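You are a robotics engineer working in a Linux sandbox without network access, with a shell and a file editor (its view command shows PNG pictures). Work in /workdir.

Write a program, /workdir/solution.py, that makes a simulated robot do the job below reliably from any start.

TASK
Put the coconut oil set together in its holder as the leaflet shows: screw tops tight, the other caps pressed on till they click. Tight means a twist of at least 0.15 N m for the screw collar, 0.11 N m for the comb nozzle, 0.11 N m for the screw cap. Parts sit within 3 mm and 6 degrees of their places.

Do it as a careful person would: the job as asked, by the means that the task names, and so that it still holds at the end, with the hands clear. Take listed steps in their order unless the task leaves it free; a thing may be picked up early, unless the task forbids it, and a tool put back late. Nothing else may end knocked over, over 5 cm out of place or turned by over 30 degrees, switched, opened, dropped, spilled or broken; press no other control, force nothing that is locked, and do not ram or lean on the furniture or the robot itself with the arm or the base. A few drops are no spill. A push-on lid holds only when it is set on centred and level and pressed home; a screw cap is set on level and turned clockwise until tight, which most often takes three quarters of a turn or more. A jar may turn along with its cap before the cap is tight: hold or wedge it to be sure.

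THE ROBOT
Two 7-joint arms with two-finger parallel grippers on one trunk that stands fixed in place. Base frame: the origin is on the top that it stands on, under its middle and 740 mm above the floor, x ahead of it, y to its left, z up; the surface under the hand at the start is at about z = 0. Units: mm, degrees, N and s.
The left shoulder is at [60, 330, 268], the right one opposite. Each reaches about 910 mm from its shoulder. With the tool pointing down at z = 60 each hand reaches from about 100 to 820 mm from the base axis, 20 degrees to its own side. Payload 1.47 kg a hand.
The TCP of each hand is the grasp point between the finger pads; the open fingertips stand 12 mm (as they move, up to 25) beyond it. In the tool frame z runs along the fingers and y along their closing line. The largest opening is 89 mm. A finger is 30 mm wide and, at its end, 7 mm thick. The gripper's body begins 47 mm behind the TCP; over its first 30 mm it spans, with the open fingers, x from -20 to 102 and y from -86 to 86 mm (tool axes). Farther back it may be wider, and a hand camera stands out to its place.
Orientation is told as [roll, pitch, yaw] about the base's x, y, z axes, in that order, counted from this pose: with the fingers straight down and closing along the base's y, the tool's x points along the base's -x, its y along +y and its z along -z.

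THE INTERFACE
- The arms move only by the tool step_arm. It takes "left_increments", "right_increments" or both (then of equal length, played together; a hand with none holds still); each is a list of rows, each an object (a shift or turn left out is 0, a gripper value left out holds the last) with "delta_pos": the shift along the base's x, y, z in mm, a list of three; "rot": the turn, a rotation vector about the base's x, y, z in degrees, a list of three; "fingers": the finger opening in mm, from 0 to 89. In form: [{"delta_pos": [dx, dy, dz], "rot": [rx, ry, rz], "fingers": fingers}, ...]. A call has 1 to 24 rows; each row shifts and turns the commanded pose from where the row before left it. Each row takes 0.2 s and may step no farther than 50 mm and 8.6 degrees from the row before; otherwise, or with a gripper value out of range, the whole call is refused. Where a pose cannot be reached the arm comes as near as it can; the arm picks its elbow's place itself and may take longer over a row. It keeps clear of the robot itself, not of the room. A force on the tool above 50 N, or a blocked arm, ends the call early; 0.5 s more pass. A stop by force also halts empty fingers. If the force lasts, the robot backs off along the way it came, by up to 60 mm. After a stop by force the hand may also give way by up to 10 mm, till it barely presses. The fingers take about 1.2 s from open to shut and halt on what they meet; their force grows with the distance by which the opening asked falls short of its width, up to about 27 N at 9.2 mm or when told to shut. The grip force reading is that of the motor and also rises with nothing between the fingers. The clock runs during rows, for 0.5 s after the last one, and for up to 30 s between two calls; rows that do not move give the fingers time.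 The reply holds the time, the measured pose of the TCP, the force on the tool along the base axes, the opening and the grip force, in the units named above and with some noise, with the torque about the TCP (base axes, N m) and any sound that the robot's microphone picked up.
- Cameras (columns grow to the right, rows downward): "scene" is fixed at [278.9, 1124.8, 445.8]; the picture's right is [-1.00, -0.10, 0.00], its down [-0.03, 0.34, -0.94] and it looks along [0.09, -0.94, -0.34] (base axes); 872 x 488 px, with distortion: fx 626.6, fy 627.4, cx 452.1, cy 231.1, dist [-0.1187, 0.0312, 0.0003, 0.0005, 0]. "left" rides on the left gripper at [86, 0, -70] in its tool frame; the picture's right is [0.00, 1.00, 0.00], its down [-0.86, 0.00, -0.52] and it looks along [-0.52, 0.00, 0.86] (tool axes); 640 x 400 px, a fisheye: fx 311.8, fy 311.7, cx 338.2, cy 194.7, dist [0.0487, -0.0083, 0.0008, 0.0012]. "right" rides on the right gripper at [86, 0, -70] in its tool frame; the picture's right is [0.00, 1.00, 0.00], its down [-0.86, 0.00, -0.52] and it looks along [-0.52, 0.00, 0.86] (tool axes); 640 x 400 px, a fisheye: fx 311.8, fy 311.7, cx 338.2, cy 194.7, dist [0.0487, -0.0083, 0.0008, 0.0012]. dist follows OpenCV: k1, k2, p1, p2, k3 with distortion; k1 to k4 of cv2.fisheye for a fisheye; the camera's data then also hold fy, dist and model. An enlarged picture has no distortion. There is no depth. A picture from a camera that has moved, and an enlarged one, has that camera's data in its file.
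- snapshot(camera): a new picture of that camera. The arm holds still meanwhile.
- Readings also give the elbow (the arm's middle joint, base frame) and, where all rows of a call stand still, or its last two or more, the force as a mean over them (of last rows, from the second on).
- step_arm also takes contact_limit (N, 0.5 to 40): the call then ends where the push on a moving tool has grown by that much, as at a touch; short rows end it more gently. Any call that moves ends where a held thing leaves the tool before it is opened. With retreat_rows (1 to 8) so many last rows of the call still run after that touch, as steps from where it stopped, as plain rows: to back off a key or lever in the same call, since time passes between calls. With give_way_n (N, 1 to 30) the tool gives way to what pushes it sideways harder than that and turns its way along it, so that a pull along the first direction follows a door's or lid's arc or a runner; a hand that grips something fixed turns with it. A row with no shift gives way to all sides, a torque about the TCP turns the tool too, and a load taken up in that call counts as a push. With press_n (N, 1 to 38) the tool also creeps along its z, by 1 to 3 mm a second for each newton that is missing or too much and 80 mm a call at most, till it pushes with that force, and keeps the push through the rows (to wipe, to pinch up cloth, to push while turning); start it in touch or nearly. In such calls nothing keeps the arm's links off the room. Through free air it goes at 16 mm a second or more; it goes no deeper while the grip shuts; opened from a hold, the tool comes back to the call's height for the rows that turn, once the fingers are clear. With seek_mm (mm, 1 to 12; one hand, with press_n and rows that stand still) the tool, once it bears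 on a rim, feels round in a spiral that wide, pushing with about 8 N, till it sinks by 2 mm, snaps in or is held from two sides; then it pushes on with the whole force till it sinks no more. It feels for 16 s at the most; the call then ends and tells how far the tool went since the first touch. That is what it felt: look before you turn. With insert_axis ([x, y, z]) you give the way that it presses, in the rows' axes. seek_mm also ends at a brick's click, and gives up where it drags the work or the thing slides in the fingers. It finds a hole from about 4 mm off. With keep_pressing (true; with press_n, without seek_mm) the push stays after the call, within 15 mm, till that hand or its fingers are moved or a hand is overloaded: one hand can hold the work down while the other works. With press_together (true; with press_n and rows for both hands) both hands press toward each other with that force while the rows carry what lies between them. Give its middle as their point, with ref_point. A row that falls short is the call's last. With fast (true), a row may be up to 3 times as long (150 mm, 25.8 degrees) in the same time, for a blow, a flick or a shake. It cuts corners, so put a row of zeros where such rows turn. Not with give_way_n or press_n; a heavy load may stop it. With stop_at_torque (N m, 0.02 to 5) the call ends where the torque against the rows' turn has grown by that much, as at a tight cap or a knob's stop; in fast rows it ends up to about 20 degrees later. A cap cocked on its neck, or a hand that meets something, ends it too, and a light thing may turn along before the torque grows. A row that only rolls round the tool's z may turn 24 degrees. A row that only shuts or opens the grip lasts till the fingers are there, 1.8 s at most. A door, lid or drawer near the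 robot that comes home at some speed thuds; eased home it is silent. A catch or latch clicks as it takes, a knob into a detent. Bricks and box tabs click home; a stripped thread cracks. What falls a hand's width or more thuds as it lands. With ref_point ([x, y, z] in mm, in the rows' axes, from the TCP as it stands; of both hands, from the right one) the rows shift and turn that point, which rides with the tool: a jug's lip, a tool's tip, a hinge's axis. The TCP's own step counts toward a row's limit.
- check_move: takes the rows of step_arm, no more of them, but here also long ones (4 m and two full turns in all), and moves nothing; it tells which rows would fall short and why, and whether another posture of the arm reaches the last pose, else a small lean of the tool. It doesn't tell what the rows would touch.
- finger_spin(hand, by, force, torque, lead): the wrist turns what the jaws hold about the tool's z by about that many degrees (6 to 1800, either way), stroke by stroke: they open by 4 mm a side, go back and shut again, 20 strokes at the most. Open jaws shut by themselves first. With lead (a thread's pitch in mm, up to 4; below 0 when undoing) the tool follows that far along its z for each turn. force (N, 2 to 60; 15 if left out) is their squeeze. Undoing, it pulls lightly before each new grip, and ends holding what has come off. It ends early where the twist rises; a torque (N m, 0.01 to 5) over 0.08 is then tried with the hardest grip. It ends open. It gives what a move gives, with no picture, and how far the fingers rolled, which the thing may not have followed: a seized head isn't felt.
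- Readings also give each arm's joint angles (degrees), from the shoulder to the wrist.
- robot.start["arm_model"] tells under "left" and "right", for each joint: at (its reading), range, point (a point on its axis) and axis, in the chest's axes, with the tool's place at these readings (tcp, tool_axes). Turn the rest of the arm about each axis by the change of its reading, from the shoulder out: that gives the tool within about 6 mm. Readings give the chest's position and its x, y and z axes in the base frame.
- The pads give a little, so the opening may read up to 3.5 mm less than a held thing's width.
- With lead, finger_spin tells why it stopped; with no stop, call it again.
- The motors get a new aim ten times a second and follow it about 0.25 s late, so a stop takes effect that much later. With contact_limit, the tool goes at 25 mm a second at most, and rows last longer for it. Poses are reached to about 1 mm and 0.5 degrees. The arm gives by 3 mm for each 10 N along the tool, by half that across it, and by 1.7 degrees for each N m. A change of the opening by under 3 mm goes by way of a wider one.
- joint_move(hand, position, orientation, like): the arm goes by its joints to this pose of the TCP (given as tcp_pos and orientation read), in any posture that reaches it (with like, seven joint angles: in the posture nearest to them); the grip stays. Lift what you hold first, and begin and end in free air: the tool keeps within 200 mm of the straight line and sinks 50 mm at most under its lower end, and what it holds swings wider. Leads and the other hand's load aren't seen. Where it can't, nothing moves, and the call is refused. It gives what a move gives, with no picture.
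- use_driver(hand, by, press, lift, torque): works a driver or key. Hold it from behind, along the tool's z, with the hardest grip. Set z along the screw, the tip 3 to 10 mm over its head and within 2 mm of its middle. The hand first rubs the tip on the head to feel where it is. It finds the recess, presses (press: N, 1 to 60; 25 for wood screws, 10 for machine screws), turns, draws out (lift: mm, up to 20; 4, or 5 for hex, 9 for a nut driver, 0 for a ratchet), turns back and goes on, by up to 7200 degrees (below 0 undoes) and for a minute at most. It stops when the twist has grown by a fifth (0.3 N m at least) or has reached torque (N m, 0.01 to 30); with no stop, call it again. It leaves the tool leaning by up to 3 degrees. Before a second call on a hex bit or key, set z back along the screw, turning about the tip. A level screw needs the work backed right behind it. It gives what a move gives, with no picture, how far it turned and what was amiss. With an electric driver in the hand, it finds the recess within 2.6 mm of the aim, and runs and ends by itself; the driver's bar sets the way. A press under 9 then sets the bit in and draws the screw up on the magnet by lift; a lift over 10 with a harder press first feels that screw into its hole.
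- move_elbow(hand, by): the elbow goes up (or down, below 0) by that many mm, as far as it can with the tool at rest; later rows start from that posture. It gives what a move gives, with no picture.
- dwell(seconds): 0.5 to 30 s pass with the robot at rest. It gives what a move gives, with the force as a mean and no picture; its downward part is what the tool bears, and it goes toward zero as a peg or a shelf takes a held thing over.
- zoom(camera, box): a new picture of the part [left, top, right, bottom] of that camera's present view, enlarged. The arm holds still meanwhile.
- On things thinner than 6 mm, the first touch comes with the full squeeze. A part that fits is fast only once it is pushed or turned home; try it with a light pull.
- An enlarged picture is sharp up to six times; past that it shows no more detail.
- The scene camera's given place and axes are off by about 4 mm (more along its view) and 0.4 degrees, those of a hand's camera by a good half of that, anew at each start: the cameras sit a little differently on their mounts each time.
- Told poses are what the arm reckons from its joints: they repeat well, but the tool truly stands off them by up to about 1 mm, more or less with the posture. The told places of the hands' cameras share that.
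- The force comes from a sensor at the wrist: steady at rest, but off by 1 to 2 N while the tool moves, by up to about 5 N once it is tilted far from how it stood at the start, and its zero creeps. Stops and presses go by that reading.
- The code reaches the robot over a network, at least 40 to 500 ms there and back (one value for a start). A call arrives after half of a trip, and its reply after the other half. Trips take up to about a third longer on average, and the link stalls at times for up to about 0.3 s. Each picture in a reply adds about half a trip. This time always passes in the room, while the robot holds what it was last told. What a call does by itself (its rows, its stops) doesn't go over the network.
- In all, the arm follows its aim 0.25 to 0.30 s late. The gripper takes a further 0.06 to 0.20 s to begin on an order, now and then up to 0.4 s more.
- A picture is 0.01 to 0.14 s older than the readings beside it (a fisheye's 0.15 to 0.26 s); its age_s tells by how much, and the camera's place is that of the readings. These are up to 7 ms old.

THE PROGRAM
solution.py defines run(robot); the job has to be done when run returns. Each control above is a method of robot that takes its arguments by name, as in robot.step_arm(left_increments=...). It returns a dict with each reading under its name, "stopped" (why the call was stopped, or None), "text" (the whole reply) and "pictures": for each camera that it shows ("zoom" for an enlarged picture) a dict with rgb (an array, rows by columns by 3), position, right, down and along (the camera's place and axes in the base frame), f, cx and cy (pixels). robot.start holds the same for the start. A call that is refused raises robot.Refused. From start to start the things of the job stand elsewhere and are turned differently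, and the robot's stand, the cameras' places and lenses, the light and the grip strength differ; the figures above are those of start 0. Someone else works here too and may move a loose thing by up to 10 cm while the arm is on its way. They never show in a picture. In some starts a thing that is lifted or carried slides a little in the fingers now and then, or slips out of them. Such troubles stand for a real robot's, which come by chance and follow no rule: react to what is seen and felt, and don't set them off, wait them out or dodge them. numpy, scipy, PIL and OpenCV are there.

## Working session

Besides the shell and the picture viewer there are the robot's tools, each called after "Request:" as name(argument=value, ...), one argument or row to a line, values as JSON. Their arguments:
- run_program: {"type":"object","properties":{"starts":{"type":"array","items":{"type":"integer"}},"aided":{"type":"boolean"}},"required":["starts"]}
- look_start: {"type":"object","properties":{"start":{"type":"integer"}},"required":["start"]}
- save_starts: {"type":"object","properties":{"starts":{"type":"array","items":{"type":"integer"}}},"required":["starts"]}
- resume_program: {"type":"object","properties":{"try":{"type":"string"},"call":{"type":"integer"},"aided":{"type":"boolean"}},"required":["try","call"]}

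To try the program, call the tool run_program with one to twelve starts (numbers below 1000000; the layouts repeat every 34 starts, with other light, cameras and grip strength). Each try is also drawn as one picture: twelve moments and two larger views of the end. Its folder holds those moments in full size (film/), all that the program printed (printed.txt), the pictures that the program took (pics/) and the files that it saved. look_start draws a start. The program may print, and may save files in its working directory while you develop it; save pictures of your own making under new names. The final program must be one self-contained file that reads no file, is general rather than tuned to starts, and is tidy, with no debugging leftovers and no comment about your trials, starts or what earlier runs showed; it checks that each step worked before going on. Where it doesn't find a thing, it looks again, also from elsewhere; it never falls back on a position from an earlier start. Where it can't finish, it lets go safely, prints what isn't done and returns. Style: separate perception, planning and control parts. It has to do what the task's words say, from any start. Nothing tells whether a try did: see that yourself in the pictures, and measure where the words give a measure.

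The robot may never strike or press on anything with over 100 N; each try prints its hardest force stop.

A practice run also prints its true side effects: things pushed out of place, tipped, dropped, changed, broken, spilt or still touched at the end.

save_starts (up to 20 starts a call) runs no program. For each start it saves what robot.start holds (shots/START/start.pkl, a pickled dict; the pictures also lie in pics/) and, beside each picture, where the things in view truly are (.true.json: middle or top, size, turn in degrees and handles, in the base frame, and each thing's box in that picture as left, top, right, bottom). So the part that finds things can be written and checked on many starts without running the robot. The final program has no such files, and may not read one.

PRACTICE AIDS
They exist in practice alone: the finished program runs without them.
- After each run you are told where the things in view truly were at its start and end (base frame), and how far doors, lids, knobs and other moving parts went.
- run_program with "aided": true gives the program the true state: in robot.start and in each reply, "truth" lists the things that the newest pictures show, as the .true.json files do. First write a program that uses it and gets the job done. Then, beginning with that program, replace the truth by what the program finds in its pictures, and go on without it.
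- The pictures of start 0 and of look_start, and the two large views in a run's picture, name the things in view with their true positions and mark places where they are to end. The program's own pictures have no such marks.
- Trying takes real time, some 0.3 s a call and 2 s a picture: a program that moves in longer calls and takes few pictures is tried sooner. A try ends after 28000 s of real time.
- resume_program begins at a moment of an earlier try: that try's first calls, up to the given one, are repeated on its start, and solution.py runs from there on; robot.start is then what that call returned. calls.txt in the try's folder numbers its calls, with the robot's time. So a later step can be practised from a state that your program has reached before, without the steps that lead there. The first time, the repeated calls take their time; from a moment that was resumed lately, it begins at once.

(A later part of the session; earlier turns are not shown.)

```bash
cd /workdir; cat src/50_planning.py src/60_control.py
```

```text
# ======================================================================================
# Planning
# ======================================================================================

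TRAVEL_GAP = 18.0
INWARD_LIMIT = 70.0
LINK_SHARES = ((0, 0.0), (0, 1.0), (1, 0.5), (2, 0.0), (2, 0.5), (3, 0.0), (3, 0.5), (4, 0.0), (4, 0.5), (5, 0.0),
               (5, 0.5), (6, 0.0), (6, 0.5), (7, 0.0), (7, 0.33), (7, 0.67), (8, 0.0), (8, 0.33), (8, 0.67),
               (9, 0.0), (9, 1.0), (10, 0.5))


class Body:
    """One arm with its fingers at some opening and perhaps a load, among obstacles."""

    def __init__(self, chain, solids, opening, load=None):
        self.chain, self.solids, self.opening = chain, solids, opening
        self.balls = hand_balls(float(round(opening)))
        self.own = len(self.balls)
        if load is not None:
            self.balls = np.vstack([self.balls, load])
        self.link, self.share = np.array(LINK_SHARES).T
        self.link = self.link.astype(int)

    def hand_gap(self, p, R):
        """The room round the hand alone, for many tool poses."""
        centres = np.einsum("nij,mj->nmi", R, self.balls[:, :3]) + p[:, None]
        radii = self.balls[:, 3]
        over_table = centres[..., 2] - radii + np.where(radii < 8, 22.0, -4.0)
        over_table[:, self.own:] = (centres[..., 2] - radii)[:, self.own:]
        return np.minimum(over_table.min(1), self._least(centres, radii, self.solids))

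    def _spheres(self, q):
        """The tool's positions and axes, the links as capsules, and spheres (centres, radii) that fill the links."""
        p, R, (starts, ends, radii) = self.chain.links(q)
        centres = starts[:, self.link] + self.share[:, None] * (ends - starts)[:, self.link]
        return p, R, (starts, ends, radii), (centres, radii[self.link])

    def gap_to(self, q, solids):
        """The least distance between the arm and these solids, for many postures."""
        p, R, _, (centres, sizes) = self._spheres(q)
        hand = np.einsum("nij,mj->nmi", R, self.balls[:, :3]) + p[:, None]
        return self._least(np.concatenate([centres, hand], 1), np.r_[sizes, self.balls[:, 3]], solids)

    def gap(self, q):
        """The least distance between the arm and anything else, for many postures."""
        p, R, (starts, ends, radii), (centres, sizes) = self._spheres(q)
        others = [s for s in self.solids if s.distance(self.chain.shoulder - 100 * UP) > 0]
        gap = np.minimum(self.hand_gap(p, R), (centres[..., 2] - sizes).min(1) - 20)
        gap = np.minimum(gap, self._least(centres[:, self.link < 4], sizes[self.link < 4], others))
        gap = np.minimum(gap, self._least(centres[:, self.link >= 4], sizes[self.link >= 4], self.solids))
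        big = self.balls[self.balls[:, 3] >= 7]
        far = np.concatenate([centres[:, self.link >= 8], np.einsum("nij,mj->nmi", R, big[:, :3]) + p[:, None]], 1)
        far_sizes = np.r_[sizes[self.link >= 8], big[:, 3]]
        for i in range(5):
            apart = segment_distance(far, starts[:, i, None], ends[:, i, None]) - far_sizes - radii[i] - SELF_GAP
            gap = np.minimum(gap, apart.min(1))
        return gap

    @staticmethod
    def _least(centres, radii, solids, enough=60.0):
        middle = centres.mean(1)
        reach = (np.linalg.norm(centres - middle[:, None], axis=2) + radii).max(1)
        gap = np.full(len(centres), enough)
        for solid in solids:
            near = solid.distance(middle) - reach < gap
            if near.any():
                gap[near] = np.minimum(gap[near], (solid.distance(centres[near]) - radii).min(1))
        return gap

    def follow(self, tracks, swings=(0,), start=None):
        """Tries every track of tool poses, with the elbow swung in several ways or from one posture.

        Returns (score, gap, track's index, postures), best first, of those that can be followed.
        """
        p = np.array([[pose.p for pose in track] for track in tracks])
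        R = np.array([[pose.R for pose in track] for track in tracks])
        room = self.hand_gap(p.reshape(-1, 3), R.reshape(-1, 3, 3)).reshape(len(tracks), -1).min(1)
        tries = [(i, swing) for i in np.flatnonzero(room > 0) for swing in swings]
        if not tries:
            return []
        index, swing = np.array(tries).T
        q = np.array([self.chain.seed(tracks[i][0], s) if start is None else start for i, s in tries])
        alive, gap, postures = np.arange(len(q)), np.full(len(q), np.inf), np.zeros((len(q), p.shape[1], 7))
        for k in range(p.shape[1]):
            postures[alive, k], reached = self.chain.solve(p[index[alive], k], R[index[alive], k], q[alive])
            alive = alive[reached & ((k == 0) | (np.abs(postures[alive, k] - q[alive]).max(1) < 50))]
            if not len(alive):
                return []
            q = postures[:, k]
            gap[alive] = np.minimum(gap[alive], self.gap(q[alive]))
            alive = alive[gap[alive] > 0]
            if not len(alive):
                return []
        slack = np.minimum(postures - self.chain.low, self.chain.high - postures).min(1)
        strain = np.maximum(0, [15, 10, 15, 8, 15, 15, 45] - slack).sum(1)
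        strain += np.maximum(0, 45 - postures[:, :, 3].min(1))
        strain += 0.5 * np.maximum(0, postures[:, :, 0].max(1) - INWARD_LIMIT)
        score = np.minimum(gap, 25) - 0.4 * strain - 0.1 * np.abs(swing) - 0.01 * np.abs(postures[:, 0, 6])
        return sorted(((score[i], gap[i], index[i], postures[i]) for i in alive), key=lambda option: -option[0])


class Router:
    """Finds a way between two postures by growing a tree from each; `up` (tool frame) is to stay upright."""

    def __init__(self, body, start, goal, up=None):
        self.body, self.chain, self.up = body, body.chain, up
        self.ends = np.array([start, goal], float)
        self.end_gaps = body.gap(self.ends) - 2
        self.need = TRAVEL_GAP

    @staticmethod
    def _apart(a, b):
        return np.linalg.norm((a - b) * [1, 1, 0.6, 0.7, 0.4, 0.3, 0.25], axis=-1)

    def _sweep(self, a, b):
        """Postures close enough together to stand for the joint motion from a to b."""
        p, R = self.chain.forward(np.linspace(a, b, 7))[:2]
        marks = np.stack([p, p - 250 * R[:, :, 2], p + 100 * R[:, :, 0]])
        length = max(np.linalg.norm(np.diff(marks, axis=1), axis=2).sum(1).max(), 3 * np.abs(b - a)[:3].max())
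        return np.linspace(a, b, int(length / 14) + 3)

    def _allowed(self, q):
        need = np.minimum((self.end_gaps + 0.1 * self._apart(q[:, None], self.ends)).min(1), self.need)
        upright = self.up is None or (self.chain.forward(q)[1] @ self.up)[:, 2] > 0.9
        return (self.body.gap(q) >= need) & upright

    def _advance(self, starts, goals):
        """How far the arm gets from each start towards its goal: the posture, and the share of the way."""
        sweeps = [self._sweep(a, b) for a, b in zip(starts, goals)]
        allowed = np.split(self._allowed(np.vstack(sweeps)), np.cumsum([len(sweep) for sweep in sweeps]))
        steps = [len(ok) - 1 if ok.all() else max(np.argmin(ok) - 2, 0) for ok in allowed[:-1]]
        return [(sweep[k], k / (len(sweep) - 1)) for sweep, k in zip(sweeps, steps)]

    def _detours(self, count=900):
        """Free postures round the straight way, at first near it and then ever farther off."""
        chance, wide = np.random.default_rng(0), np.linspace(0.1, 1.2, count)[:, None]
        shares = np.clip(chance.uniform(-0.2, 1.2, count), 0, 1)
        seeds = self.ends[0] + np.outer(shares, self.ends[1] - self.ends[0])
        seeds += wide * chance.uniform(-1, 1, (count, 7)) * [50, 40, 50, 50, 0, 0, 140]
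        p, R = self.chain.forward(seeds)[:2]
        p[:, 2] = np.maximum(p[:, 2], 170) + chance.uniform(0, 120, count)
        leans = np.interp(shares, [0, 1], [self.chain.pose(q).lean for q in self.ends])
        R = np.array([Pose.tool(UP, facing, lean).R for facing, lean in zip(heading(np.cross(R[:, :, 1], -UP)), leans)])
        q, reached = self.chain.solve(p, R, seeds, 12)
        return q[reached][self._allowed(q[reached])]

    def _grow(self, tree, goals):
        """Adds branches, each a path from the root, towards the goals; returns them with the shares of the way."""
        tips = np.array([branch[-1] for branch in tree])
        stems = [tree[np.argmin(self._apart(tips, goal))] for goal in goals]
        reached = self._advance([stem[-1] for stem in stems], goals)
        grown = [(stem + [q], share) for stem, (q, share) in zip(stems, reached)]
        tree += [branch for branch, share in grown if share > 0]
        return grown

    def _shortened(self, path):
        if len(path) < 2:
            return []
        shares = [share for _, share in self._advance([path[0]] * len(path[1:]), path[1:])]
        farthest = 1 + max((k for k, share in enumerate(shares) if share == 1), default=0)
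        return [path[farthest]] + self._shortened(path[farthest:])

    def route(self):
        """The postures to pass through, or None."""
        if self._advance(self.ends[:1], self.ends[1:])[0][1] == 1:
            return list(self.ends[1:])
        trees, detours = [[[end]] for end in self.ends], self._detours()
        for k, first in enumerate(range(0, len(detours), 8)):
            self.need = max(TRAVEL_GAP - 0.4 * k, 6.0)
            grown = [branch for branch, _ in self._grow(trees[k % 2], detours[first:first + 8])]
            joined = self._grow(trees[1 - k % 2], [branch[-1] for branch in grown])
            paths = [one + other[-2::-1] for one, (other, share) in zip(grown, joined) if share == 1]
            if paths:
                path = min(paths, key=lambda path: self._apart(np.array(path[1:]), np.array(path[:-1])).sum())
                return self._shortened(path[::-1] if k % 2 else path)
        return None


# ======================================================================================
# Control
# ======================================================================================

class Link:
    """The robot, with its newest readings and a count of the clicks that it has heard."""

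    def __init__(self, robot):
        self.robot, self.state, self.clicks = robot, robot.start, 0

    def call(self, name, **arguments):
        try:
            reply = getattr(self.robot, name)(**arguments)
        except self.robot.Refused as refusal:
            raise Refusal(f"{name} was refused: {refusal}") from None
        if "left_tcp_pos" in reply:
            self.state = reply
        self.clicks += any(sound in str(reply.get("heard")) for sound in ("snap", "click"))
        return reply


class Arm:
    """One arm's motions."""

    def __init__(self, link, name):
        self.link, self.name = link, name
        chest = Pose(link.state["chest position"], np.transpose(link.state["chest axes"]))
        self.chain = Chain(link.state["arm_model"][name], chest)
        self.aim = self.pose

    def reading(self, key):
        return np.array(self.link.state[f"{self.name}_{key}"], float)

    @property
    def pose(self):
        return Pose.from_reading(self.reading("tcp_pos"), self.reading("orientation"))

    @property
    def q(self):
        return self.reading("joint angles")

    @property
    def opening(self):
        return float(self.reading("opening"))

    @property
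    def twist(self):
        return float(self.reading("wrist_torque")[2])

    def play(self, rows, **options):
        """Plays the rows; returns the last reply."""
        for first in range(0, len(rows), 24):
            reply = self.link.call("step_arm", **{f"{self.name}_increments": rows[first:first + 24]}, **options)
            for row in rows[first:first + 24]:
                self.aim = Pose(self.aim.p + row.get("delta_pos", 0), turn(row.get("rot", (0, 0, 0))) @ self.aim.R)
            if reply["stopped"] or options.keys() & {"press_n", "give_way_n", "ref_point"}:
                self.aim = self.pose
            if reply["stopped"]:
                break
        return reply

    def rows_to(self, *poses, step=30.0, start=None):
        """The rows that lead through these poses."""
        rows = []
        for a, b in itertools.pairwise((start or self.aim, *poses)):
            shift, rotation = b.p - a.p, turn_vector(b.R @ a.R.T)
            count = int(np.ceil(max(np.linalg.norm(shift) / step, np.linalg.norm(rotation) / 8, 0.001)))
            rows += [{"delta_pos": (shift / count).tolist(), "rot": (rotation / count).tolist()}] * count
        return rows

    def line(self, *poses, step=30.0, **options):
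        """Straight moves that must not be stopped; they end at rest."""
        self._insist(self.play(self.rows_to(*poses, step=step) + [{}], **options))
        if np.linalg.norm(self.pose.p - poses[-1].p) > 6:
            raise Blocked(f"the {self.name} hand fell short of its aim")

    def roll(self, angle, step=24.0, pitch=0.0, **options):
        """Turns the tool clockwise, as seen from above, and follows a thread of this pitch."""
        count = int(np.ceil(abs(angle) / step))
        row = {"rot": [0, 0, -angle / count], "delta_pos": [0, 0, -pitch * angle / count / 360]}
        return self.play([row] * count, **options)

    def bear(self, pose, force):
        """Aims so far past the pose, at its present height, that the tool pushes straight down with this force."""
        shift, rotation = self.chain.give(self.q, UP * force)
        aim = Pose(np.r_[pose.p[:2], self.pose.p[2]] - shift, turn(-rotation) @ pose.R)
        return self.play(self.rows_to(aim, step=2.5))

    def fingers(self, opening):
        return self.play([{"fingers": float(np.clip(opening, 0, FULL_OPENING))}])

    def joints(self, goal, halvings=4):
        """A joint move in hops short enough to be played as they are."""
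        start = self.q
        p = self.chain.forward(np.linspace(start, goal, 9))[0]
        straight = segment_distance(p, p[0], p[-1]).max() < 110 and p[:, 2].min() > min(p[0, 2], p[-1, 2]) - 25
        if not halvings:
            return self._hop(goal)
        if straight:
            with contextlib.suppress(Refusal):
                return self._hop(goal)
        self.joints((start + goal) / 2, halvings - 1)
        return self.joints(goal, halvings - 1)

    def _hop(self, goal):
        position, orientation = self.chain.pose(goal).reading()
        reply = self.link.call("joint_move", hand=self.name, position=position, orientation=orientation,
                               like=np.asarray(goal).tolist())
        self.aim = self.pose if reply["stopped"] else Pose.from_reading(position, orientation)
        self._insist(reply)

    def _insist(self, reply):
        if "left the tool" in str(reply["stopped"]):
            raise Trouble("it slipped out of the fingers")
        if reply["stopped"]:
            raise Blocked(f"the {self.name} arm was stopped on its way")
```

```bash
cd /workdir; cat src/54_plans.py
```

```text
SWINGS = (0, -30, 30, -60, 60)
SPARE_OPENING = 14.0
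ROLL_LIMIT = 152.0
TRAVEL_HEIGHT = 122.0
SLIDE_ROOM = 22.0
HOVER = {"roller": 22.0, "nozzle": 20.0}
LEANS = (0, -15, 15, -30, 30, 45, -45, 60, 70)
RAISING_LEANS = (55, 62, 48, -42, -32)
RAISED_BY = {"pump": 72.0, "nozzle": 60.0}
GOOD_SCORE = 3.0


class Move(NamedTuple):
    """A way to a tool pose: from a height at which the arm may travel to a hover, and on in a straight line."""

    hand: str
    high: Pose
    hover: Pose
    goal: Pose
    opening: float
    postures: np.ndarray
    score: float


class Leg(NamedTuple):
    """How a part is picked up, and where it is then set down on the table unless it goes to its seat."""

    name: str
    pick: Move
    spot: np.ndarray | None
    score: float


def other_hand(hand):
    return HANDS[1 - HANDS.index(hand)]


def regrip_opening(name):
    return 50.0 if name == "nozzle" else PARTS[name].width + 10


def fitting_leans(name):
    return LEANS[:1] if PARTS[name].how == "screw" else LEANS[:5]


def ways_to_pick(pose):
    """The leans, each with how shy the grasp is, for moving a part elsewhere; the plainest come first."""
    if is_upright(pose):
        return [(lean, shy) for shy in (0, 1) for lean in LEANS]
    flat = [(lean, shy) for shy in (0, 1, -1) for lean in LEANS[:5]]
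    return [(lean, 0) for lean in RAISING_LEANS] + flat * is_lying(pose)


def grips(name, opening):
    return -4.0 < opening - PARTS[name].width < 2.0


def is_caught(name, pose, tool, opening):
    """Whether fingers that have shut to this opening are likely to hold a part that was in this pose."""
    if is_upright(pose):
        return grips(name, opening)
    return EMPTY < opening < np.ptp((tool.inverse() @ pose @ SHAPES[name].skin)[:, 1]) + 3


def bearing(pose):
    """How a part is turned on the table."""
    return heading(pose.R[:, 2]) if is_lying(pose) else pose.yaw


def clear_of_comb(comb, most):
    """How far back, at `most`, the fingers should turn so as not to shut on a comb that is `comb` degrees askew."""
    angles = np.arange(0, most + 1, 3.0)
    askew = np.abs(wrap(angles - comb, 180))
    return angles[np.argmax(np.where(askew < 26, angles - 2 * askew, -100))]


def reaching(name, point, facing, lean):
    """The tool pose that has the fingertips round a point of a part, with their lower corner at its height."""
    tool, side = Pose.tool((0, 0, 0), facing, lean), -np.sign(lean) or 1.0
    corner = point + side * level(facing) * FINGER_HALF_WIDTH * max(0.0, 1 - abs(lean) / 45)
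    return tool.shifted(corner - tool @ (side * FINGER_HALF_WIDTH, 0, fingertip(PARTS[name].width)))


def under(name, pose, along):
    """How deep the fingertips go at a point of a lying part's axis."""
    x, y, z = pose @ (0, 0, along)
    return np.array([x, y, max(lowest(name, pose) + 1.2, z - 14)])


def grasp(name, pose, facing, lean, shy=0):
    """The tool pose that grips a part.

    A `shy` grasp takes less of a standing part, and takes a lying one nearer to its top (1) or its foot (-1).
    """
    part, height = PARTS[name], SHAPES[name].height
    if not is_lying(pose):
        back = (-np.sign(lean) or 1.0) * level(facing) * 9 * (1 - abs(lean) / 90)
        point = pose @ (0, 0, part.reach if is_upright(pose) else min(height - 3, 40))
        return reaching(name, point + shy * (back + UP * np.clip(part.waist - part.reach - 8, 0, 5)), facing, lean)
    along = part.waist + shy * (height / 4.5 if name in POCKETS else 6)
    if abs(lean) > 30:
        cos, sin = level(abs(lean))[:2]
        farthest = along + (part.width / 2 - 1) * cos / sin
        along = RAISED_BY.get(name, np.clip(2 * FINGER_HALF_WIDTH * cos + 1, along, farthest))
    return reaching(name, under(name, pose, along), facing, lean)


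def pinches(name, pose, lean, opening):
    """Grasps of a fallen part from all sides, each with what speaks for it; a tapering end would be squeezed out."""
    skin, depth = pose @ SHAPES[name].skin, under(name, pose, SHAPES[name].middle[2])[2]
    for askew in range(0, 360, 15):
        facing = bearing(pose) + askew
        x, y, _ = (skin @ turn(UP * facing)).T
        for off in np.linspace(-1, 1, 7):
            middle = np.interp(off, (-1, 1), (x.min() - 5, x.max() + 5))
            caught = y[np.abs(x - middle) < FINGER_HALF_WIDTH + 3]
            taper = np.ptp([np.ptp(y[np.abs(x - middle - slip) < FINGER_HALF_WIDTH]) for slip in (-4, 4)])
            if np.ptp(caught) + 7 < opening and taper < 6:
                point = turn(UP * facing) @ (middle, (caught.min() + caught.max()) / 2, depth)
                yield reaching(name, point, facing, lean), 8 - 0.25 * abs(wrap(askew, 90)) - 6 * abs(off)


def centred(name, grip):
    """A part's pose in the tool frame once fingers on its sides have centred it and turned it square."""
    if abs(grip.R[1, 2]) > 0.7:
        return grip
    if name in POCKETS:
        side = max((sign * grip.R[:, k] for k in (0, 1) for sign in (-1, 1)), key=lambda axis: axis[1])
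        grip = grip.turned(np.degrees(np.cross(side, (0, 1, 0))), grip @ (0, 0, PARTS[name].waist))
    return grip.shifted([0, -(grip @ (0, 0, PARTS[name].waist))[1], 0])


def facings(name, pose, lean):
    """The headings that the camera may have in a grasp; a lying part is gripped so that it can be raised."""
    if is_lying(pose):
        return bearing(pose) + np.array([180 * (lean > 0)] if lean else [0, 180])
    if name == "nozzle":
        return pose.yaw + np.add.outer([0, 180], [0, -13, 13, -26, 26]).ravel()
    return pose.yaw + np.arange(0, 360, 90 if name in POCKETS else 15)


def leaving_tilts(name, grip):
    """The tilts at which a held part can be left on the table: upright if the grip allows, else to be raised anew."""
    along, lying = grip.R[2, 2], resting_tilts(name)[0]
    return (0,) if along < -0.7 else (0, lying) if along < -0.3 else (lying,) if along < 0.8 else (180,)


def load_balls(name, grip):
    """Balls (x, y, z, radius) that fill a held part, in the tool frame."""
    corners = SHAPES[name].corners
    radius = np.hypot(corners[:, 0], corners[:, 1]).max()
    heights = np.linspace(radius / 2, SHAPES[name].height - radius / 2, 5)
    return np.c_[grip @ np.outer(heights, UP), np.full(5, radius)]


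def lowest_finger_point(tool, opening):
    return (tool @ [(x, 0, fingertip(opening)) for x in (-FINGER_HALF_WIDTH, FINGER_HALF_WIDTH)])[:, 2].min()


def between(a, b):
    return Pose((a.p + b.p) / 2, a.R)


def way_up(body, hover, q, load, rise, enough):
    """The score, end and postures of the best way up from a hover: straight, or aslant if the load has room."""
    ways = [UP * rise] + [UP * rise + 80 * level(a) for a in range(0, 360, 45)]
    options = body.follow([[hover.shifted(way / 2), hover.shifted(way)] for way in ways], start=q)
    for score, _, k, postures in sorted(options, key=lambda option: 8 * (option[2] > 0) - min(option[0], enough)):
        swept = np.linspace(load + ways[k] / 8, load + ways[k], 8)
        if k == 0 or all(solid.distance(swept).min() > 6 for solid in body.solids):
            return score, hover.shifted(ways[k]), postures
    return None, None, None


def best_of(options):
    return max(filter(None, options), key=lambda option: option.score, default=None)


def first_good(options):
    """The first option that is good enough, or else the best."""
    poor = []
    for option in filter(None, options):
        if option.score > GOOD_SCORE:
            return option
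        poor.append(option)
    return best_of(poor)


class Planner:
    """Chooses hands, grasps and postures. The hand that is not at work waits in one of its resting postures."""

    def __init__(self, world, chains):
        self.world, self.chains = world, chains
        self.stand = stand_solids([chain.shoulder for chain in chains.values()])
        self.rests = {hand: self._rests(hand) for hand in HANDS}
        self.failures = []

    def body(self, hand, opening, skip=(), load=None, others=(), travelling=False):
        """The arm among its obstacles; without `others`, only the other arm's column and shoulder count."""
        shoulder = self.chains[other_hand(hand)].shoulder
        others = [Capsule(shoulder * [1, 1, 0], shoulder, 52, COLUMN_GAP),
                  *(others or [Capsule(shoulder, shoulder + 60 * UP, 52, SELF_GAP)])]
        solids = self.world.solids(skip) + self.stand + others + [self.world.blanket()] * travelling
        return Body(self.chains[hand], solids, opening, load)

    def _rests(self, hand):
        """Postures with the hand high up round its own shoulder, each with the arm's solids."""
        chain, rests = self.chains[hand], []
        body = Body(chain, self.world.table.walls() + self.stand + [Wall(-UP, -290.0)], FULL_OPENING)
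        for azimuth in range(30, -150, -20):
            a = chain.sense * azimuth
            found = body.follow([[Pose.tool(chain.shoulder + reach * level(a) + UP * rise, a)]
                                 for reach, rise in ((230, 170), (410, 110))])
            found = [q[0] for _, gap, _, q in found if gap > 25]
            if rests and not found:
                break
            rests += found
        return [(q, chain.solids(q, FULL_OPENING)) for q in rests]

    def room(self, hand, postures, solids):
        """How far these postures of an arm stay from the solids."""
        return Body(self.chains[hand], [], FULL_OPENING).gap_to(np.atleast_2d(postures), solids).min()

    def rests_for(self, hand, postures, now, way=None):
        """The other arm's resting postures that leave room for these postures, and best for the way there too."""
        way = postures if way is None else way
        rated = [(0.1 * np.abs(q - now)[:4].sum() - min(self.room(hand, way, solids), 60), q)
                 for q, solids in self.rests[other_hand(hand)] if self.room(hand, postures, solids) > 0]
        return [q for _, q in sorted(rated, key=lambda entry: entry[0])]

    def _distrust(self, hand, goal):
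        """How much it speaks against a move that one like it has failed before."""
        return sum(4.0 + 9.0 * (np.linalg.norm(turn_vector(goal.R @ failed.goal.R.T)) < 25) for failed in self.failures
                   if failed.hand == hand and np.linalg.norm((goal.p - failed.goal.p)[:2]) < 25)

    def _best(self, hand, body, hovers, goals, loads, height, bonus):
        """The best of the ways to these goals, where the load's skin is at `loads`; it is to come from `height`."""
        options = body.follow([[hover, between(hover, goal), goal] for hover, goal in zip(hovers, goals)], SWINGS)
        distrust = np.array([self._distrust(hand, goal) for goal in goals])
        bonus = bonus - distrust
        options = sorted((option for option in options if distrust[option[2]] < 25),
                         key=lambda option: -option[0] - bonus[option[2]])
        moves = []
        for score, _, i, postures in options[:10]:
            if moves and best_of(moves).score > score + bonus[i] - 3:
                break
            load = loads[i] + hovers[i].p - goals[i].p
            up_score, high, up = way_up(body, hovers[i], postures[0], load, max(height - load[:, 2].min(), 0), score)
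            if high:
                postures = np.vstack([up[::-1], postures])
                room = max(self.room(hand, postures, solids) for _, solids in self.rests[other_hand(hand)])
                if room > 4:
                    score = min(score, up_score + 5, room - 15) + bonus[i]
                    moves.append(Move(hand, high, hovers[i], goals[i], body.opening, postures, score))
        return best_of(moves)

    def _taking(self, hand, name, pose, opening):
        return self.body(hand, opening, [name] + self.world.in_line_with(pose.p))

    def _take(self, hand, name, pose, goals, opening, bonus):
        """The best way to one of these grasps of a part, or None."""
        depth = (pose @ SHAPES[name].corners)[:, 2].max() + 20 - lowest_finger_point(goals[0], opening)
        if name == "pump" and is_upright(pose):
            hovers = [goal.shifted(UP * 66) for goal in goals]
        else:
            hovers = [goal.shifted(-goal.R[:, 2] * depth) for goal in goals]
        body, loads = self._taking(hand, name, pose, opening), [pose @ SHAPES[name].skin[::11]] * len(goals)
        return self._best(hand, body, hovers, goals, loads, TRAVEL_HEIGHT, bonus)

    def pick(self, hand, name, pose, lean=0.0, shy=0, facing=None):
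        """The best way to take hold of a part, or None."""
        headings = facings(name, pose, lean) if facing is None else np.array([facing])
        askew = np.abs(wrap(headings - pose.yaw, 180)) if name == "nozzle" and is_upright(pose) else 0
        return self._take(hand, name, pose, [grasp(name, pose, facing, lean, shy) for facing in headings],
                          PARTS[name].width + SPARE_OPENING, -0.1 * askew - 2 * abs(shy))

    def can_follow(self, name, move):
        """Whether a hand that is at the hover of a pick can go on with this changed one."""
        body = self._taking(move.hand, name, self.world.places[name], move.opening)
        return bool(body.follow([[move.hover, between(move.hover, move.goal), move.goal]], start=move.postures[2]))

    def put(self, hand, name, grip, places, clear, skip=(), bonus=0.0):
        """The best way to bring a held part down into one of these poses from above the height `clear`, or None."""
        goals = [place @ grip.inverse() for place in places]
        hovers = [goal.shifted(UP * (clear - lowest(name, places[0]))) for goal in goals]
        body = self.body(hand, PARTS[name].width + SPARE_OPENING, [name, *skip])
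        loads = [place @ SHAPES[name].skin[::11] for place in places]
        return self._best(hand, body, hovers, goals, loads, max(TRAVEL_HEIGHT, clear + SLIDE_ROOM), bonus)

    def fit(self, hand, name, grip):
        """The best way to bring a held part down to its seat, or None."""
        seat = self.world.seat(name)
        stack = [other for other in self.world.in_line_with(seat.p) if other != name]
        clear = self.world.top(stack + ["holder"]) + HOVER.get(name, 14.0)
        places = [Pose.upright(seat.p, seat.yaw + yaw) for yaw in range(0, 360, 90 if name in POCKETS else 15)]
        if PARTS[name].how != "screw":
            return self.put(hand, name, grip, places, clear, stack)
        moves = [self.put(hand, name, grip, places[k:k + 6], clear, stack) for k in range(0, len(places), 6)]
        return best_of(self._with_strokes(move, name, wind_back=True) for move in moves if move)

    def set_down(self, hand, name, grip, spots):
        """The best way to leave a held part on the table, at the first of these spots that will do, or None."""
        moves = (first_good(self._put_on_table(hand, name, grip, spot, tilt) for spot in spots)
                 for tilt in leaving_tilts(name, grip))
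        return next(filter(None, moves), None)

    def _put_on_table(self, hand, name, grip, spot, tilt):
        attitude = turn([0, tilt, 0]) @ turn(UP * -heading(grip.R[2]))
        places = [Pose(spot, turn(UP * yaw) @ attitude) for yaw in range(0, 360, 30)]
        fingers = lowest_finger_point(places[0] @ grip.inverse(), PARTS[name].width)
        lift = max(-lowest(name, places[0]), 1.0 - fingers)
        places = [place.shifted(UP * lift) for place in places]
        bonus = np.array([-20.0 * (is_lying(place) and not self.pick(hand, name, place, RAISING_LEANS[0]))
                          for place in places])
        return self.put(hand, name, grip, places, lowest(name, places[0]) + 35, bonus=bonus)

    def regrip(self, name):
        """The best way to take hold of a part that is on its seat, or None."""
        pose = self.world.places[name]
        if PARTS[name].how == "screw":
            moves = (self.pick(hand, name, pose, facing=facing) for hand in HANDS for facing in facings(name, pose, 0))
            return best_of(self._with_strokes(move, name, wind_back=False) for move in moves if move)
        return first_good(best_of(self.pick(hand, name, pose, lean) for hand in HANDS) for lean in fitting_leans(name))

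    def leg(self, name):
        """The next leg of a part's way to its seat, or None."""
        pose = self.world.places[name]
        fits = functools.cache(lambda hand, lean: self.fit(hand, name, grasp(name, Pose(), 0, lean).inverse()))
        picks = functools.cache(lambda hand, lean, shy: self.pick(hand, name, pose, lean, shy))

        def direct(hand, lean):
            pick = is_upright(pose) and fits(hand, lean) and picks(hand, lean, 0)
            return Leg(name, pick, None, min(fits(hand, lean).score, pick.score)) if pick else None

        def options():
            for lean in fitting_leans(name):
                yield best_of(direct(hand, lean) for hand in HANDS)
                fit = best_of(fits(hand, lean) for hand in HANDS)
                plain = fit and direct(fit.hand, lean)
                if fit and name != "pump" and not (plain and plain.score == fit.score):
                    relay = first_good(self._relay(name, best_of(picks(hand, *way) for hand in HANDS), fit.hand, lean)
                                       for way in ways_to_pick(pose))
                    yield relay and relay._replace(score=min(relay.score, fit.score) - 0.5)

        if name == "pump" and is_lying(pose):
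            return (first_good(self._raised(name, picks(hand, lean, 0)) for lean in RAISING_LEANS for hand in HANDS)
                    or self._aside(name, [way for way in ways_to_pick(pose) if abs(way[0]) < 20 and way[1] < 1]))
        return first_good(options())

    def next_leg(self, name):
        """What to pick up next so as to get a part nearer to its seat, or None."""
        return self.leg(name) or self.clearing(name, 50) or self.snatch(name) or self.clearing(name, 120)

    def snatch(self, name):
        """A leg that gets a fallen part out into the open by whatever of it the fingers can reach, or None."""
        pose = self.world.places[name]
        openings = [PARTS[name].width + spare * SPARE_OPENING for spare in (1, 2, 3.3)] + [FULL_OPENING]

        def options(lean):
            for hand, opening in itertools.product(HANDS, openings):
                grasps = list(pinches(name, pose, lean, opening))
                if grasps:
                    goals, bonus = zip(*grasps)
                    yield self._take(hand, name, pose, goals, opening, np.array(bonus))

        picks = () if is_upright(pose) else (best_of(options(lean)) for lean in LEANS[:5])
        return self._into_the_open(name, first_good(picks))

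    def clearing(self, name, within):
        """A leg that takes a loose neighbour, `within` so many mm of a part, out of its way, or None."""
        places = self.world.places
        apart = {other: np.linalg.norm(pose.p - places[name] @ SHAPES[name].middle) for other, pose in places.items()
                 if other in PARTS and other not in (name, "pump") and not self.world.is_over_its_seat(other)}
        legs = (self._aside(other, ways_to_pick(places[other]))
                for other in sorted(apart, key=apart.get) if apart[other] < within)
        return next(filter(None, legs), None)

    def _aside(self, name, ways):
        """A leg to any free spot."""
        pose = self.world.places[name]
        picks = (best_of(self.pick(hand, name, pose, *way) for hand in HANDS) for way in ways)
        return self._into_the_open(name, first_good(picks))

    def _into_the_open(self, name, pick):
        return pick and Leg(name, pick, self.free_spots(pick.goal.p, pick.hand)[0], pick.score)

    def _raised(self, name, pick):
        """A leg straight to the seat, for a lying part that cannot stand on the table."""
        fit = pick and self.fit(pick.hand, name, pick.goal.inverse() @ self.world.places[name])
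        return fit and Leg(name, pick, None, min(pick.score, fit.score))

    def _relay(self, name, pick, next_hand, next_lean):
        """A leg to a free spot from which the hand that can fit the part can pick it up."""
        pose = self.world.places[name]
        for spot in self.free_spots(pose.p, pick.hand, next_hand)[:6] if pick else ():
            grip = pick.goal.inverse() @ pose
            put = self._put_on_table(pick.hand, name, grip, spot, leaving_tilts(name, grip)[0])
            again = put and self.pick(next_hand, name, Pose(spot), next_lean)
            if again and min(put.score, again.score) > GOOD_SCORE:
                return Leg(name, pick, spot, pick.score)
        return None

    def free_spots(self, near, *hands):
        """Clear places on the table that suit these hands, the best first."""
        cells = self.world.table.cells[::12, ::12].reshape(-1, 3)
        solids = self.world.solids() + self.stand
        room = np.min([solid.distance(cells + UP * z) for solid in solids for z in (10, 90)], 0)
        room = np.minimum(room, self.world.table.margin(cells) - 40)
        offsets = [(cells - self.chains[hand].shoulder)[:, :2] for hand in hands]
        strain = sum(np.abs(np.linalg.norm(v, axis=1) - 420) + 10 * np.maximum(np.abs(heading(v)) - INWARD_LIMIT, 0)
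                     for v in offsets)
        cost = strain / len(hands) + 0.1 * np.linalg.norm(cells - near, axis=1) - 2 * np.minimum(room, 130)
        return [cells[i] for i in np.argsort(cost) if room[i] > 50]

    def roll_range(self, hand, name, q, others=()):
        """How far the wrist can turn clockwise with shut fingers, and back with open ones; either way they end open."""
        chain = self.chains[hand]
        skip = self.world.in_line_with(chain.pose(q).p) + [name]
        shut, opened = (self.body(hand, w, skip, others=others) for w in (PARTS[name].width, regrip_opening(name)))
        sign = -np.sign(chain.forward(q)[3][0, 6, 2])
        ranges = []
        for direction, body in ((sign, shut), (-sign, opened)):
            rolls = np.arange(0, max(ROLL_LIMIT - direction * q[6], 1), 6.0)
            postures = q + np.outer(direction * rolls, np.eye(7)[6])
            ends = np.logical_and.accumulate(body.gap(postures) > 4) & (opened.gap(postures) > 4)
            ranges.append(rolls[ends].max(initial=0))
        return ranges

    def _with_strokes(self, move, name, wind_back):
        """The same move, rated by its room for screwing; to make more, the wrist may first be wound back."""
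        ahead, back = np.min([self.roll_range(move.hand, name, q) for q in move.postures[[0, 2, -1]]], 0)
        back *= wind_back
        spare = max(back - 12, 0)
        high, hover, goal = (pose.turned(UP * spare, pose.p) for pose in (move.high, move.hover, move.goal))
        roll = np.eye(7)[6] * np.sign(self.chains[move.hand].forward(move.postures[0])[3][0, 6, 2])
        strokes = move.postures[-1] - np.outer(np.linspace(-back, ahead, 7), roll)
        postures = np.vstack([move.postures + spare * roll, strokes])
        score = move.score + 12 * np.log2(np.clip(ahead + back, 3, 240) / 200)
        return Move(move.hand, high, hover, goal, move.opening, postures, score)
```

```bash
cd /workdir; cat src/20_robot.py src/64_crew.py src/80_job.py src/52_world.py
```

```text
# ======================================================================================
# The robot's own shape and kinematics
# ======================================================================================

HANDS = ("left", "right")
FULL_OPENING = 89.0
HALF_OPEN = 50.0
EMPTY = 2.0
PALM = -48.0
FINGER_HALF_WIDTH = 15.0
SELF_GAP = 12.0
COLUMN_GAP = 19.0
STAND_GAP = 5.0
JOINT_STIFFNESS = np.array([550, 1200, 1000, 800, 500, 800, 500]) * 1000.0
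TOOL_SOFTNESS = np.array([0.15, 0.15, 0.3])


def fingertip(opening):
    """How far the fingertips stand beyond the TCP; they swing on 55 mm links."""
    return float(np.sqrt(55.0 ** 2 - (opening / 2 - 9.0) ** 2) - 30.0)


@functools.lru_cache(maxsize=None)
def hand_balls(opening):
    """Balls (x, y, z, radius) that fill the gripper, in the tool frame."""
    tip, half = fingertip(opening), opening / 2
    pivot = np.array([half + 14, tip - 46])
    knuckle = np.array([np.interp(opening, [0, 40, 60, 89], [44, 62, 69, 78]),
                        np.interp(opening, [0, 40, 60, 89], [-42, -50, -57, -69])])
    balls = []
    for side in (-1, 1):
        balls += [(x, side * (half + 3.5), tip - z, 3.5) for x in (-12, -6, 0, 6, 12) for z in (3.5, 9)]
        balls += [(x, side * (half + 7.5), tip - z, 7.5) for x in (-9, 0, 9) for z in (17, 27, 37, 46)]
        balls += [(0, side * y, z, 10) for y, z in np.linspace(pivot, knuckle, 4)[1:]]
        balls += [(0, side * (knuckle[0] + 45) / 2, (knuckle[1] - 85) / 2, 10)]
        balls += [(x, side * y, PALM - 10, 10) for x in (-14, 14) for y in (8, 25, 42)]
        balls += [(0, side * 26, -80, 28), (0, side * 20, -105, 34), (0, side * 13, -132, 38)]
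        balls += [(-43, side * 7, z, 18) for z in (-96, -112)] + [(0, side * 44, -172, 14)]
    balls += [(0, 0, z, 40) for z in (-160, -190, -220, -250)] + [(93, 0, -85, 19)]
    balls += [(x, 0, z, 8) for x, z in np.linspace((42, -125), (78, -100), 4)]
    return np.array(balls, float)


def stand_solids(shoulders):
    """The mast between the arms and the arms' fixed columns."""
    mast = Pose((0, 10, 0))
    solids = [Cylinder(mast, 52, 0, 52, STAND_GAP), Cylinder(mast, 40, 0, 80, STAND_GAP),
              Box(mast.shifted([-20, 0, 76]), (194, 66, 26), STAND_GAP),
              Cylinder(mast.shifted([-80, 0, 0]), 38, 76, 114, STAND_GAP),
              Capsule((-12, 10, 98), (-230, 10, 990), 20, SELF_GAP)]
    for x, y, _ in shoulders:
        foot = Pose((x, y, 0))
        solids += [Cylinder(foot, 49, 0, 230, STAND_GAP), Cylinder(foot, 64, 0, 12, STAND_GAP),
                   Box(foot.shifted([-75, 0, 5]), (64, 56, 38), STAND_GAP)]
    return solids


class Chain:
    """One arm's kinematics; joint angles come in batches, one posture a row."""

    def __init__(self, model, chest):
        self.at = np.array(model["at"], float)
        self.low, self.high = np.array(model["range"], float).T
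        self.points = chest @ model["point"]
        self.axes = unit(model["axis"]) @ chest.R.T
        self.tool = chest @ Pose(model["tcp"], Rotation.from_matrix(np.transpose(model["tool_axes"])).as_matrix())
        self.skews = np.array([np.cross(np.eye(3), axis) for axis in self.axes])
        self.shoulder = self.points[0]
        self.sense = float(np.sign(self.axes[0, 2]))

    def forward(self, q):
        """The tool's positions and axes, and a point on and the axis of every joint."""
        angles = np.radians(np.atleast_2d(q) - self.at)[..., None, None]
        R, t = np.tile(np.eye(3), (len(angles), 1, 1)), np.zeros((len(angles), 3))
        points, axes = [], []
        for i, skew in enumerate(self.skews):
            points.append(R @ self.points[i] + t)
            axes.append(R @ self.axes[i])
            R = R @ (np.eye(3) + np.sin(angles[:, i]) * skew + (1 - np.cos(angles[:, i])) * (skew @ skew))
            t = points[-1] - R @ self.points[i]
        return R @ self.tool.p + t, R @ self.tool.R, np.stack(points, 1), np.stack(axes, 1)

    def pose(self, q):
        p, R = self.forward(q)[:2]
        return Pose(p[0], R[0])

    def solve(self, p, R, seeds, rounds=25):
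        """The postures nearest to the seeds that bring the tool to p and R, and which do."""
        q = np.array(np.atleast_2d(seeds), float)
        for done in range(rounds + 1):
            at, axes_now, points, axes = self.forward(q)
            miss = np.c_[(p - at) / 300, Rotation.from_matrix(R @ axes_now.transpose(0, 2, 1)).as_rotvec()]
            reached = np.linalg.norm(miss, axis=1) < 1e-3
            if done == rounds or reached.all():
                return q, reached
            J = np.concatenate([np.cross(axes, at[:, None] - points) / 300, axes], 2)
            step = np.degrees(J @ np.linalg.solve(J.transpose(0, 2, 1) @ J + 2e-4 * np.eye(6), miss[..., None]))[..., 0]
            q = np.clip(q + step * np.minimum(1, 20 / (np.abs(step).max(1, keepdims=True) + 1e-9)),
                        self.low + 4, self.high - 4)

    def give(self, q, force):
        """How far a force on the tool shifts (mm) and turns (degrees) it."""
        at, R, points, axes = (v[0] for v in self.forward(q))
        levers = np.cross(axes, at - points)
        bends = levers @ force / JOINT_STIFFNESS
        return bends @ levers + R @ (force @ R * TOOL_SOFTNESS), np.degrees(bends @ axes)

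    def seed(self, pose, swing=0.0):
        """A first guess with the elbow up, or swung to one side."""
        wrist = pose.p - 247 * pose.R[:, 2] - self.shoulder
        azimuth = heading(wrist)
        outward, rise = np.hypot(*wrist[:2]) - 76, wrist[2]
        span = np.clip(np.hypot(outward, rise), 150, 640)
        lean = 90 - np.degrees(np.arctan2(rise, outward) + np.arccos((298 ** 2 + span ** 2 - 351 ** 2) / (596 * span)))
        bend = 180 - np.degrees(np.arccos((298 ** 2 + 351 ** 2 - span ** 2) / (596 * 351)))
        q = np.array([0, lean - 10, 0, min(bend + 23, 176), 0, 167 - lean - bend, 0], float)
        facing = heading(np.cross(pose.R[:, 1], -UP))
        q[[0, 2, 6]] = self.sense * np.array([wrap(azimuth + swing), -swing, -wrap(facing - azimuth)])
        return np.clip(q, self.low + 4, self.high - 4)

    def links(self, q):
        """The tool's positions and axes, and the links as capsules (ends, ends, radii), shoulder first."""
        p, R, points, axes = self.forward(q)
        shoulder, elbow, wrist = points[:, 0], points[:, 3], points[:, 4]
        side, hinge, nod = self.sense * axes[:, 1], self.sense * axes[:, 3], axes[:, 5]
        upper, fore = unit(points[:, 2] - shoulder), axes[:, 4]
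        fore = fore * np.sign(((wrist - elbow) * fore).sum(1, keepdims=True))
        corners = [shoulder - 16 * side, shoulder + 65 * side, shoulder + 65 * side + 110 * upper,
                   shoulder + 110 * upper, shoulder + 200 * upper - 15 * hinge, elbow + 8 * hinge,
                   elbow - 80 * hinge, wrist - 270 * fore - 10 * hinge, wrist - 130 * fore, wrist - 28 * nod,
                   wrist + 28 * nod, p - 247 * R[:, :, 2]]
        radii = np.array([52, 52, 50, 48, 48, 48, 50, 44, 44, 43, 41], float)
        corners = np.stack(corners, 1)
        return p, R, (corners[:, :-1], corners[:, 1:], radii)

    def link_solids(self, q):
        starts, ends, radii = self.links(q)[2]
        return [Capsule(a, b, r, SELF_GAP) for a, b, r in zip(starts[0], ends[0], radii)]

    def solids(self, q, opening):
        """The whole arm in one posture, as an obstacle."""
        tool = self.pose(q)
        wide = max(52.0, opening / 2 + 45)
        hand = [((0, 0, -247), (0, 0, -80), 54), ((40, 0, -125), (93, 0, -85), 20), ((0, 0, -80), (0, 0, 10), 25),
                ((0, 25 - wide, -55), (0, wide - 25, -55), 28)]
        hand += [((0, y, -40), (0, y, 10), 18) for y in (-opening / 2 - 7, opening / 2 + 7)]
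        return self.link_solids(q) + [Capsule(tool @ a, tool @ b, r, SELF_GAP) for a, b, r in hand]


class Load(NamedTuple):
    """A part in a hand; `grip` is its pose in the tool frame, which is only roughly known once it is not `firm`."""

    hand: str
    name: str
    grip: Pose
    firm: bool = True


class Crew:
    """Both arms, moved so that they keep clear of each other and of the things."""

    def __init__(self, robot):
        self.link = Link(robot)
        self.arms = {hand: Arm(self.link, hand) for hand in HANDS}
        self.eyes = {hand: Eye(self.link, arm) for hand, arm in self.arms.items()}
        self.stand = stand_solids([arm.chain.shoulder for arm in self.arms.values()])
        pictures = {camera: Picture(data) for camera, data in robot.start["pictures"].items()}
        self.scene_tint = table_tint(pictures["scene"].rgb)
        self.first_views = [self.view(camera, picture) for camera, picture in pictures.items()]
        self.world = World(Table(self.first_views))
        self.planner = Planner(self.world, {hand: arm.chain for hand, arm in self.arms.items()})
        self.load = None

    def outlines(self, camera, q=None):
        """What of the robot may hide the table from a camera, with that camera's arm at q or where it is."""
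        solids, outlines = list(self.stand), []
        for hand, arm in self.arms.items():
            if hand == camera:
                posture = arm.q if q is None else q
                solids += arm.chain.link_solids(posture)
                outlines += outlines_of(hand_covers(arm.pose if q is None else arm.chain.pose(q), arm.opening))
            else:
                solids += arm.chain.solids(arm.q, arm.opening)
        return outlines + [solid.outline() for solid in solids]

    def view(self, camera, picture=None):
        """A wide view from one of the cameras."""
        if camera in HANDS:
            return View(picture or self.eyes[camera].glance(), self.eyes[camera].tint, self.outlines(camera))
        picture = picture or Picture(self.link.call("snapshot", camera=camera)["pictures"][camera])
        return View(picture, self.scene_tint, self.outlines(camera), trust=0.3)

    def wake(self):
        """Raises both hands above all that may stand on the table, and half shuts them."""
        for arm in self.arms.values():
            rows = arm.rows_to(arm.pose.shifted(UP * max(340 - arm.pose.p[2], 0)))
            arm.play(rows + [{"fingers": HALF_OPEN}, {}, {}])

    def solids(self, hand):
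        """An arm as it stands, with its load."""
        arm = self.arms[hand]
        solids = arm.chain.solids(arm.q, arm.opening)
        if self.load and self.load.hand == hand:
            balls = load_balls(self.load.name, arm.pose @ self.load.grip)
            solids.append(Capsule(balls[0, :3], balls[-1, :3], balls[0, 3], SELF_GAP))
        return solids

    def check_load(self):
        """Notes it if the load has left the fingers, or has turned between them."""
        if self.load:
            arm, name = self.arms[self.load.hand], self.load.name
            if arm.opening < EMPTY:
                self.world.lose(name, arm.pose @ self.load.grip)
                self.load = None
                arm.fingers(HALF_OPEN)
            elif not grips(name, arm.opening):
                self.load = self.load._replace(firm=False)

    def doubt_load(self):
        """Calls for a new grip on the load, unless it is the pump, which cannot be stood on the table."""
        if self.load and self.load.name != "pump":
            self.load = self.load._replace(firm=False)

    def _route(self, hand, goal):
        arm, load = self.arms[hand], self.load if self.load and self.load.hand == hand else None
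        body = self.planner.body(hand, arm.opening, load=load and load_balls(load.name, load.grip),
                                 others=self.solids(other_hand(hand)), travelling=True)
        stays_upright = load and all(is_upright(tool @ load.grip) for tool in (arm.pose, arm.chain.pose(goal)))
        return Router(body, arm.q, goal, load.grip.R[:, 2] if stays_upright else None).route()

    def _reach(self, hand, goals):
        """Brings an arm to the first of these postures that it finds a way to; tells whether it did."""
        for goal in goals:
            if np.abs(goal - self.arms[hand].q).max() < 1:
                return True
            route = self.planner.room(hand, goal, self.solids(other_hand(hand))) > 0 and self._route(hand, goal)
            if route:
                with contextlib.suppress(Refusal):
                    for q in route:
                        self.arms[hand].joints(q)
                    return True
        return False

    def retire(self, hand):
        """Brings an arm to one of its resting postures."""
        other = other_hand(hand)
        return self._reach(hand, self.planner.rests_for(other, self.arms[other].q[None], self.arms[hand].q)[:3])

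    def travel(self, hand, postures):
        """Brings an arm to the first of these postures, with the other arm out of the way of them all."""
        postures, other = np.atleast_2d(postures), other_hand(hand)
        for stuck in (False, True):
            if stuck:
                self.retire(hand)
            way = np.vstack([postures, np.linspace(self.arms[hand].q, postures[0], 8)])
            if stuck or self.planner.room(hand, way, self.solids(other)) < 35:
                self._reach(other, self.planner.rests_for(hand, postures, self.arms[other].q, way)[:3])
            if self.planner.room(hand, postures, self.solids(other)) > 0 and self._reach(hand, postures[:1]):
                return
        raise Blocked(f"the {hand} arm finds no way")


# ======================================================================================
# The job
# ======================================================================================

ATTEMPTS = 24
THINGS = ("holder", "block", "pump", "brown", "white", "blue", "nozzle", "hood", "collar", "tip", "button", "roller",
          "cap")


class Job:
    """Fits the parts one after the other, in the leaflet's order."""

    def __init__(self, robot):
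        self.crew = Crew(robot)
        self.world, self.planner = self.crew.world, self.crew.planner
        self.scout, self.skills = Scout(self.crew), Skills(self.crew)

    def look_round(self):
        self.scout.find_leaflet(self.crew.first_views)
        self.crew.wake()
        self.scout.search(THINGS, self.crew.first_views)

    def put_on(self, name):
        """Gets one part home."""
        self.planner.failures.clear()
        for _ in range(ATTEMPTS):
            try:
                if self._advance(name):
                    return
            except Trouble as trouble:
                print(f"{PARTS[name].title}: {trouble}")
                self.crew.check_load()
        raise DeadEnd(f"the {PARTS[name].title} does not get home")

    def _advance(self, name):
        """Takes a part one leg further; tells whether it is home."""
        crew, planner = self.crew, self.planner
        self._find("holder")
        if not crew.load:
            self._find(name)
            if self.world.is_over_its_seat(name):
                self.skills.fasten_again(name, self._needed(name, planner.regrip(name)))
                return True
            leg = self._needed(name, planner.next_leg(name))
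            self.skills.take(leg.name, leg.pick)
            if leg.spot is not None:
                self.skills.set_down([leg.spot, *planner.free_spots(leg.pick.goal.p, leg.pick.hand)[:5]])
                return False
        move = crew.load.firm and crew.load.name == name and planner.fit(crew.load.hand, name, crew.load.grip)
        if move:
            self.skills.fit(move)
        else:
            self._unload()
        return bool(move)

    def _needed(self, name, plan):
        """Without a plan for a part, the next attempt starts afresh with a new look at it."""
        if not plan:
            self.planner.failures.clear()
            self.world.lose(name)
            raise Trouble("no arm can get at it")
        return plan

    def _find(self, name):
        """Looks for a thing whose place is not known: round where it was lost, and then everywhere."""
        places, last = self.world.places, self.world.lost.get(name)
        for again in (False, True, True):
            if name not in places:
                if again and name == "pump":
                    places.pop("block", None)
                missing = ["block"] * (name == "pump" and "block" not in places) + [name]
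                self.scout.search(missing, near=None if again else last and last.p, fallen=again or bool(last))
        if name not in places:
            raise DeadEnd(f"the {PARTS[name].title if name in PARTS else name} is not to be found")

    def _unload(self):
        hand = self.crew.load.hand
        self.skills.set_down(self.planner.free_spots(self.crew.arms[hand].pose.p, hand)[:6])

    def finish(self):
        """Puts down what is still held, and takes the hands away."""
        for way in (self._unload, self._unload, self.skills.let_go):
            with contextlib.suppress(Trouble):
                if self.crew.load:
                    way()
        for hand in HANDS:
            with contextlib.suppress(Trouble):
                self.crew.retire(hand)


def run(robot):
    job, to_do = None, list(PARTS)
    try:
        job = Job(robot)
        job.look_round()
        while to_do:
            job.put_on(to_do[0])
            to_do.pop(0)
    except Exception as trouble:  # Whatever went wrong, the hands still have to let go and move away.
        print(f"Giving up: {trouble}")
    if job:
        job.finish()
    print("Not done: " + ", ".join(PARTS[name].title for name in to_do) if to_do else "The set is put together.")


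class World:
    """Where the things are, as far as they have been found."""

    def __init__(self, table):
        self.table = table
        self.places, self.lost = {}, {}

    def covers(self, skip=()):
        return [(SHAPES[name], pose) for name, pose in self.places.items() if name not in skip]

    def solids(self, skip=()):
        """All that an arm has to keep clear of, besides the robot."""
        return self.table.walls() + [piece.solid(pose, 6.0 if name == "leaflet" else 1.0)
                                     for name, pose in self.places.items() if name not in skip
                                     for piece in SHAPES[name].pieces]

    def blanket(self):
        """A layer over the table in which a thing may stand that has not been seen there."""
        return Wall(-UP, -100.0 if "leaflet" in self.places else -280.0)

    def seat(self, name):
        """The pose of a part that is home."""
        part = PARTS[name]
        return self.places[part.onto] @ Pose((POCKETS.get(name, (0,))[0], 0, part.seat))

    def is_over_its_seat(self, name):
        if not {name, PARTS[name].onto} <= self.places.keys():
            return False
        offset = self.places[name].p - self.seat(name).p
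        return np.hypot(*offset[:2]) < 5 and -4 < offset[2] < 16 and self.places[name].tilt < 20

    def in_line_with(self, point):
        """The parts whose feet lie straight above or below a point."""
        return [name for name, pose in self.places.items()
                if name in PARTS and np.linalg.norm((pose.p - point)[:2]) < 8]

    def top(self, names):
        return max((self.places[name] @ SHAPES[name].corners)[:, 2].max() for name in names)

    def borne_by(self, name):
        """The parts that stand in or on a thing, and those that stand on them."""
        borne = [other for other, part in PARTS.items() if part.onto == name and self.is_over_its_seat(other)]
        return borne + [further for other in borne for further in self.borne_by(other)]

    def move(self, name, pose):
        """Notes a thing's new place; what it bears goes with it. With bottles in it, the holder's ends look alike."""
        old = self.places.setdefault(name, self.lost.pop(name, pose))
        borne = self.borne_by(name)
        if name == "holder" and borne:
            pose = Pose.upright(pose.p, old.yaw + wrap(pose.yaw - old.yaw, 180))
        self.places.update({other: pose @ old.inverse() @ self.places[other] for other in borne})
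        self.places[name] = pose

    def lose(self, name, last=None):
        """Notes that a thing is no longer where it last was."""
        self.lost[name] = self.places.pop(name, last)
```

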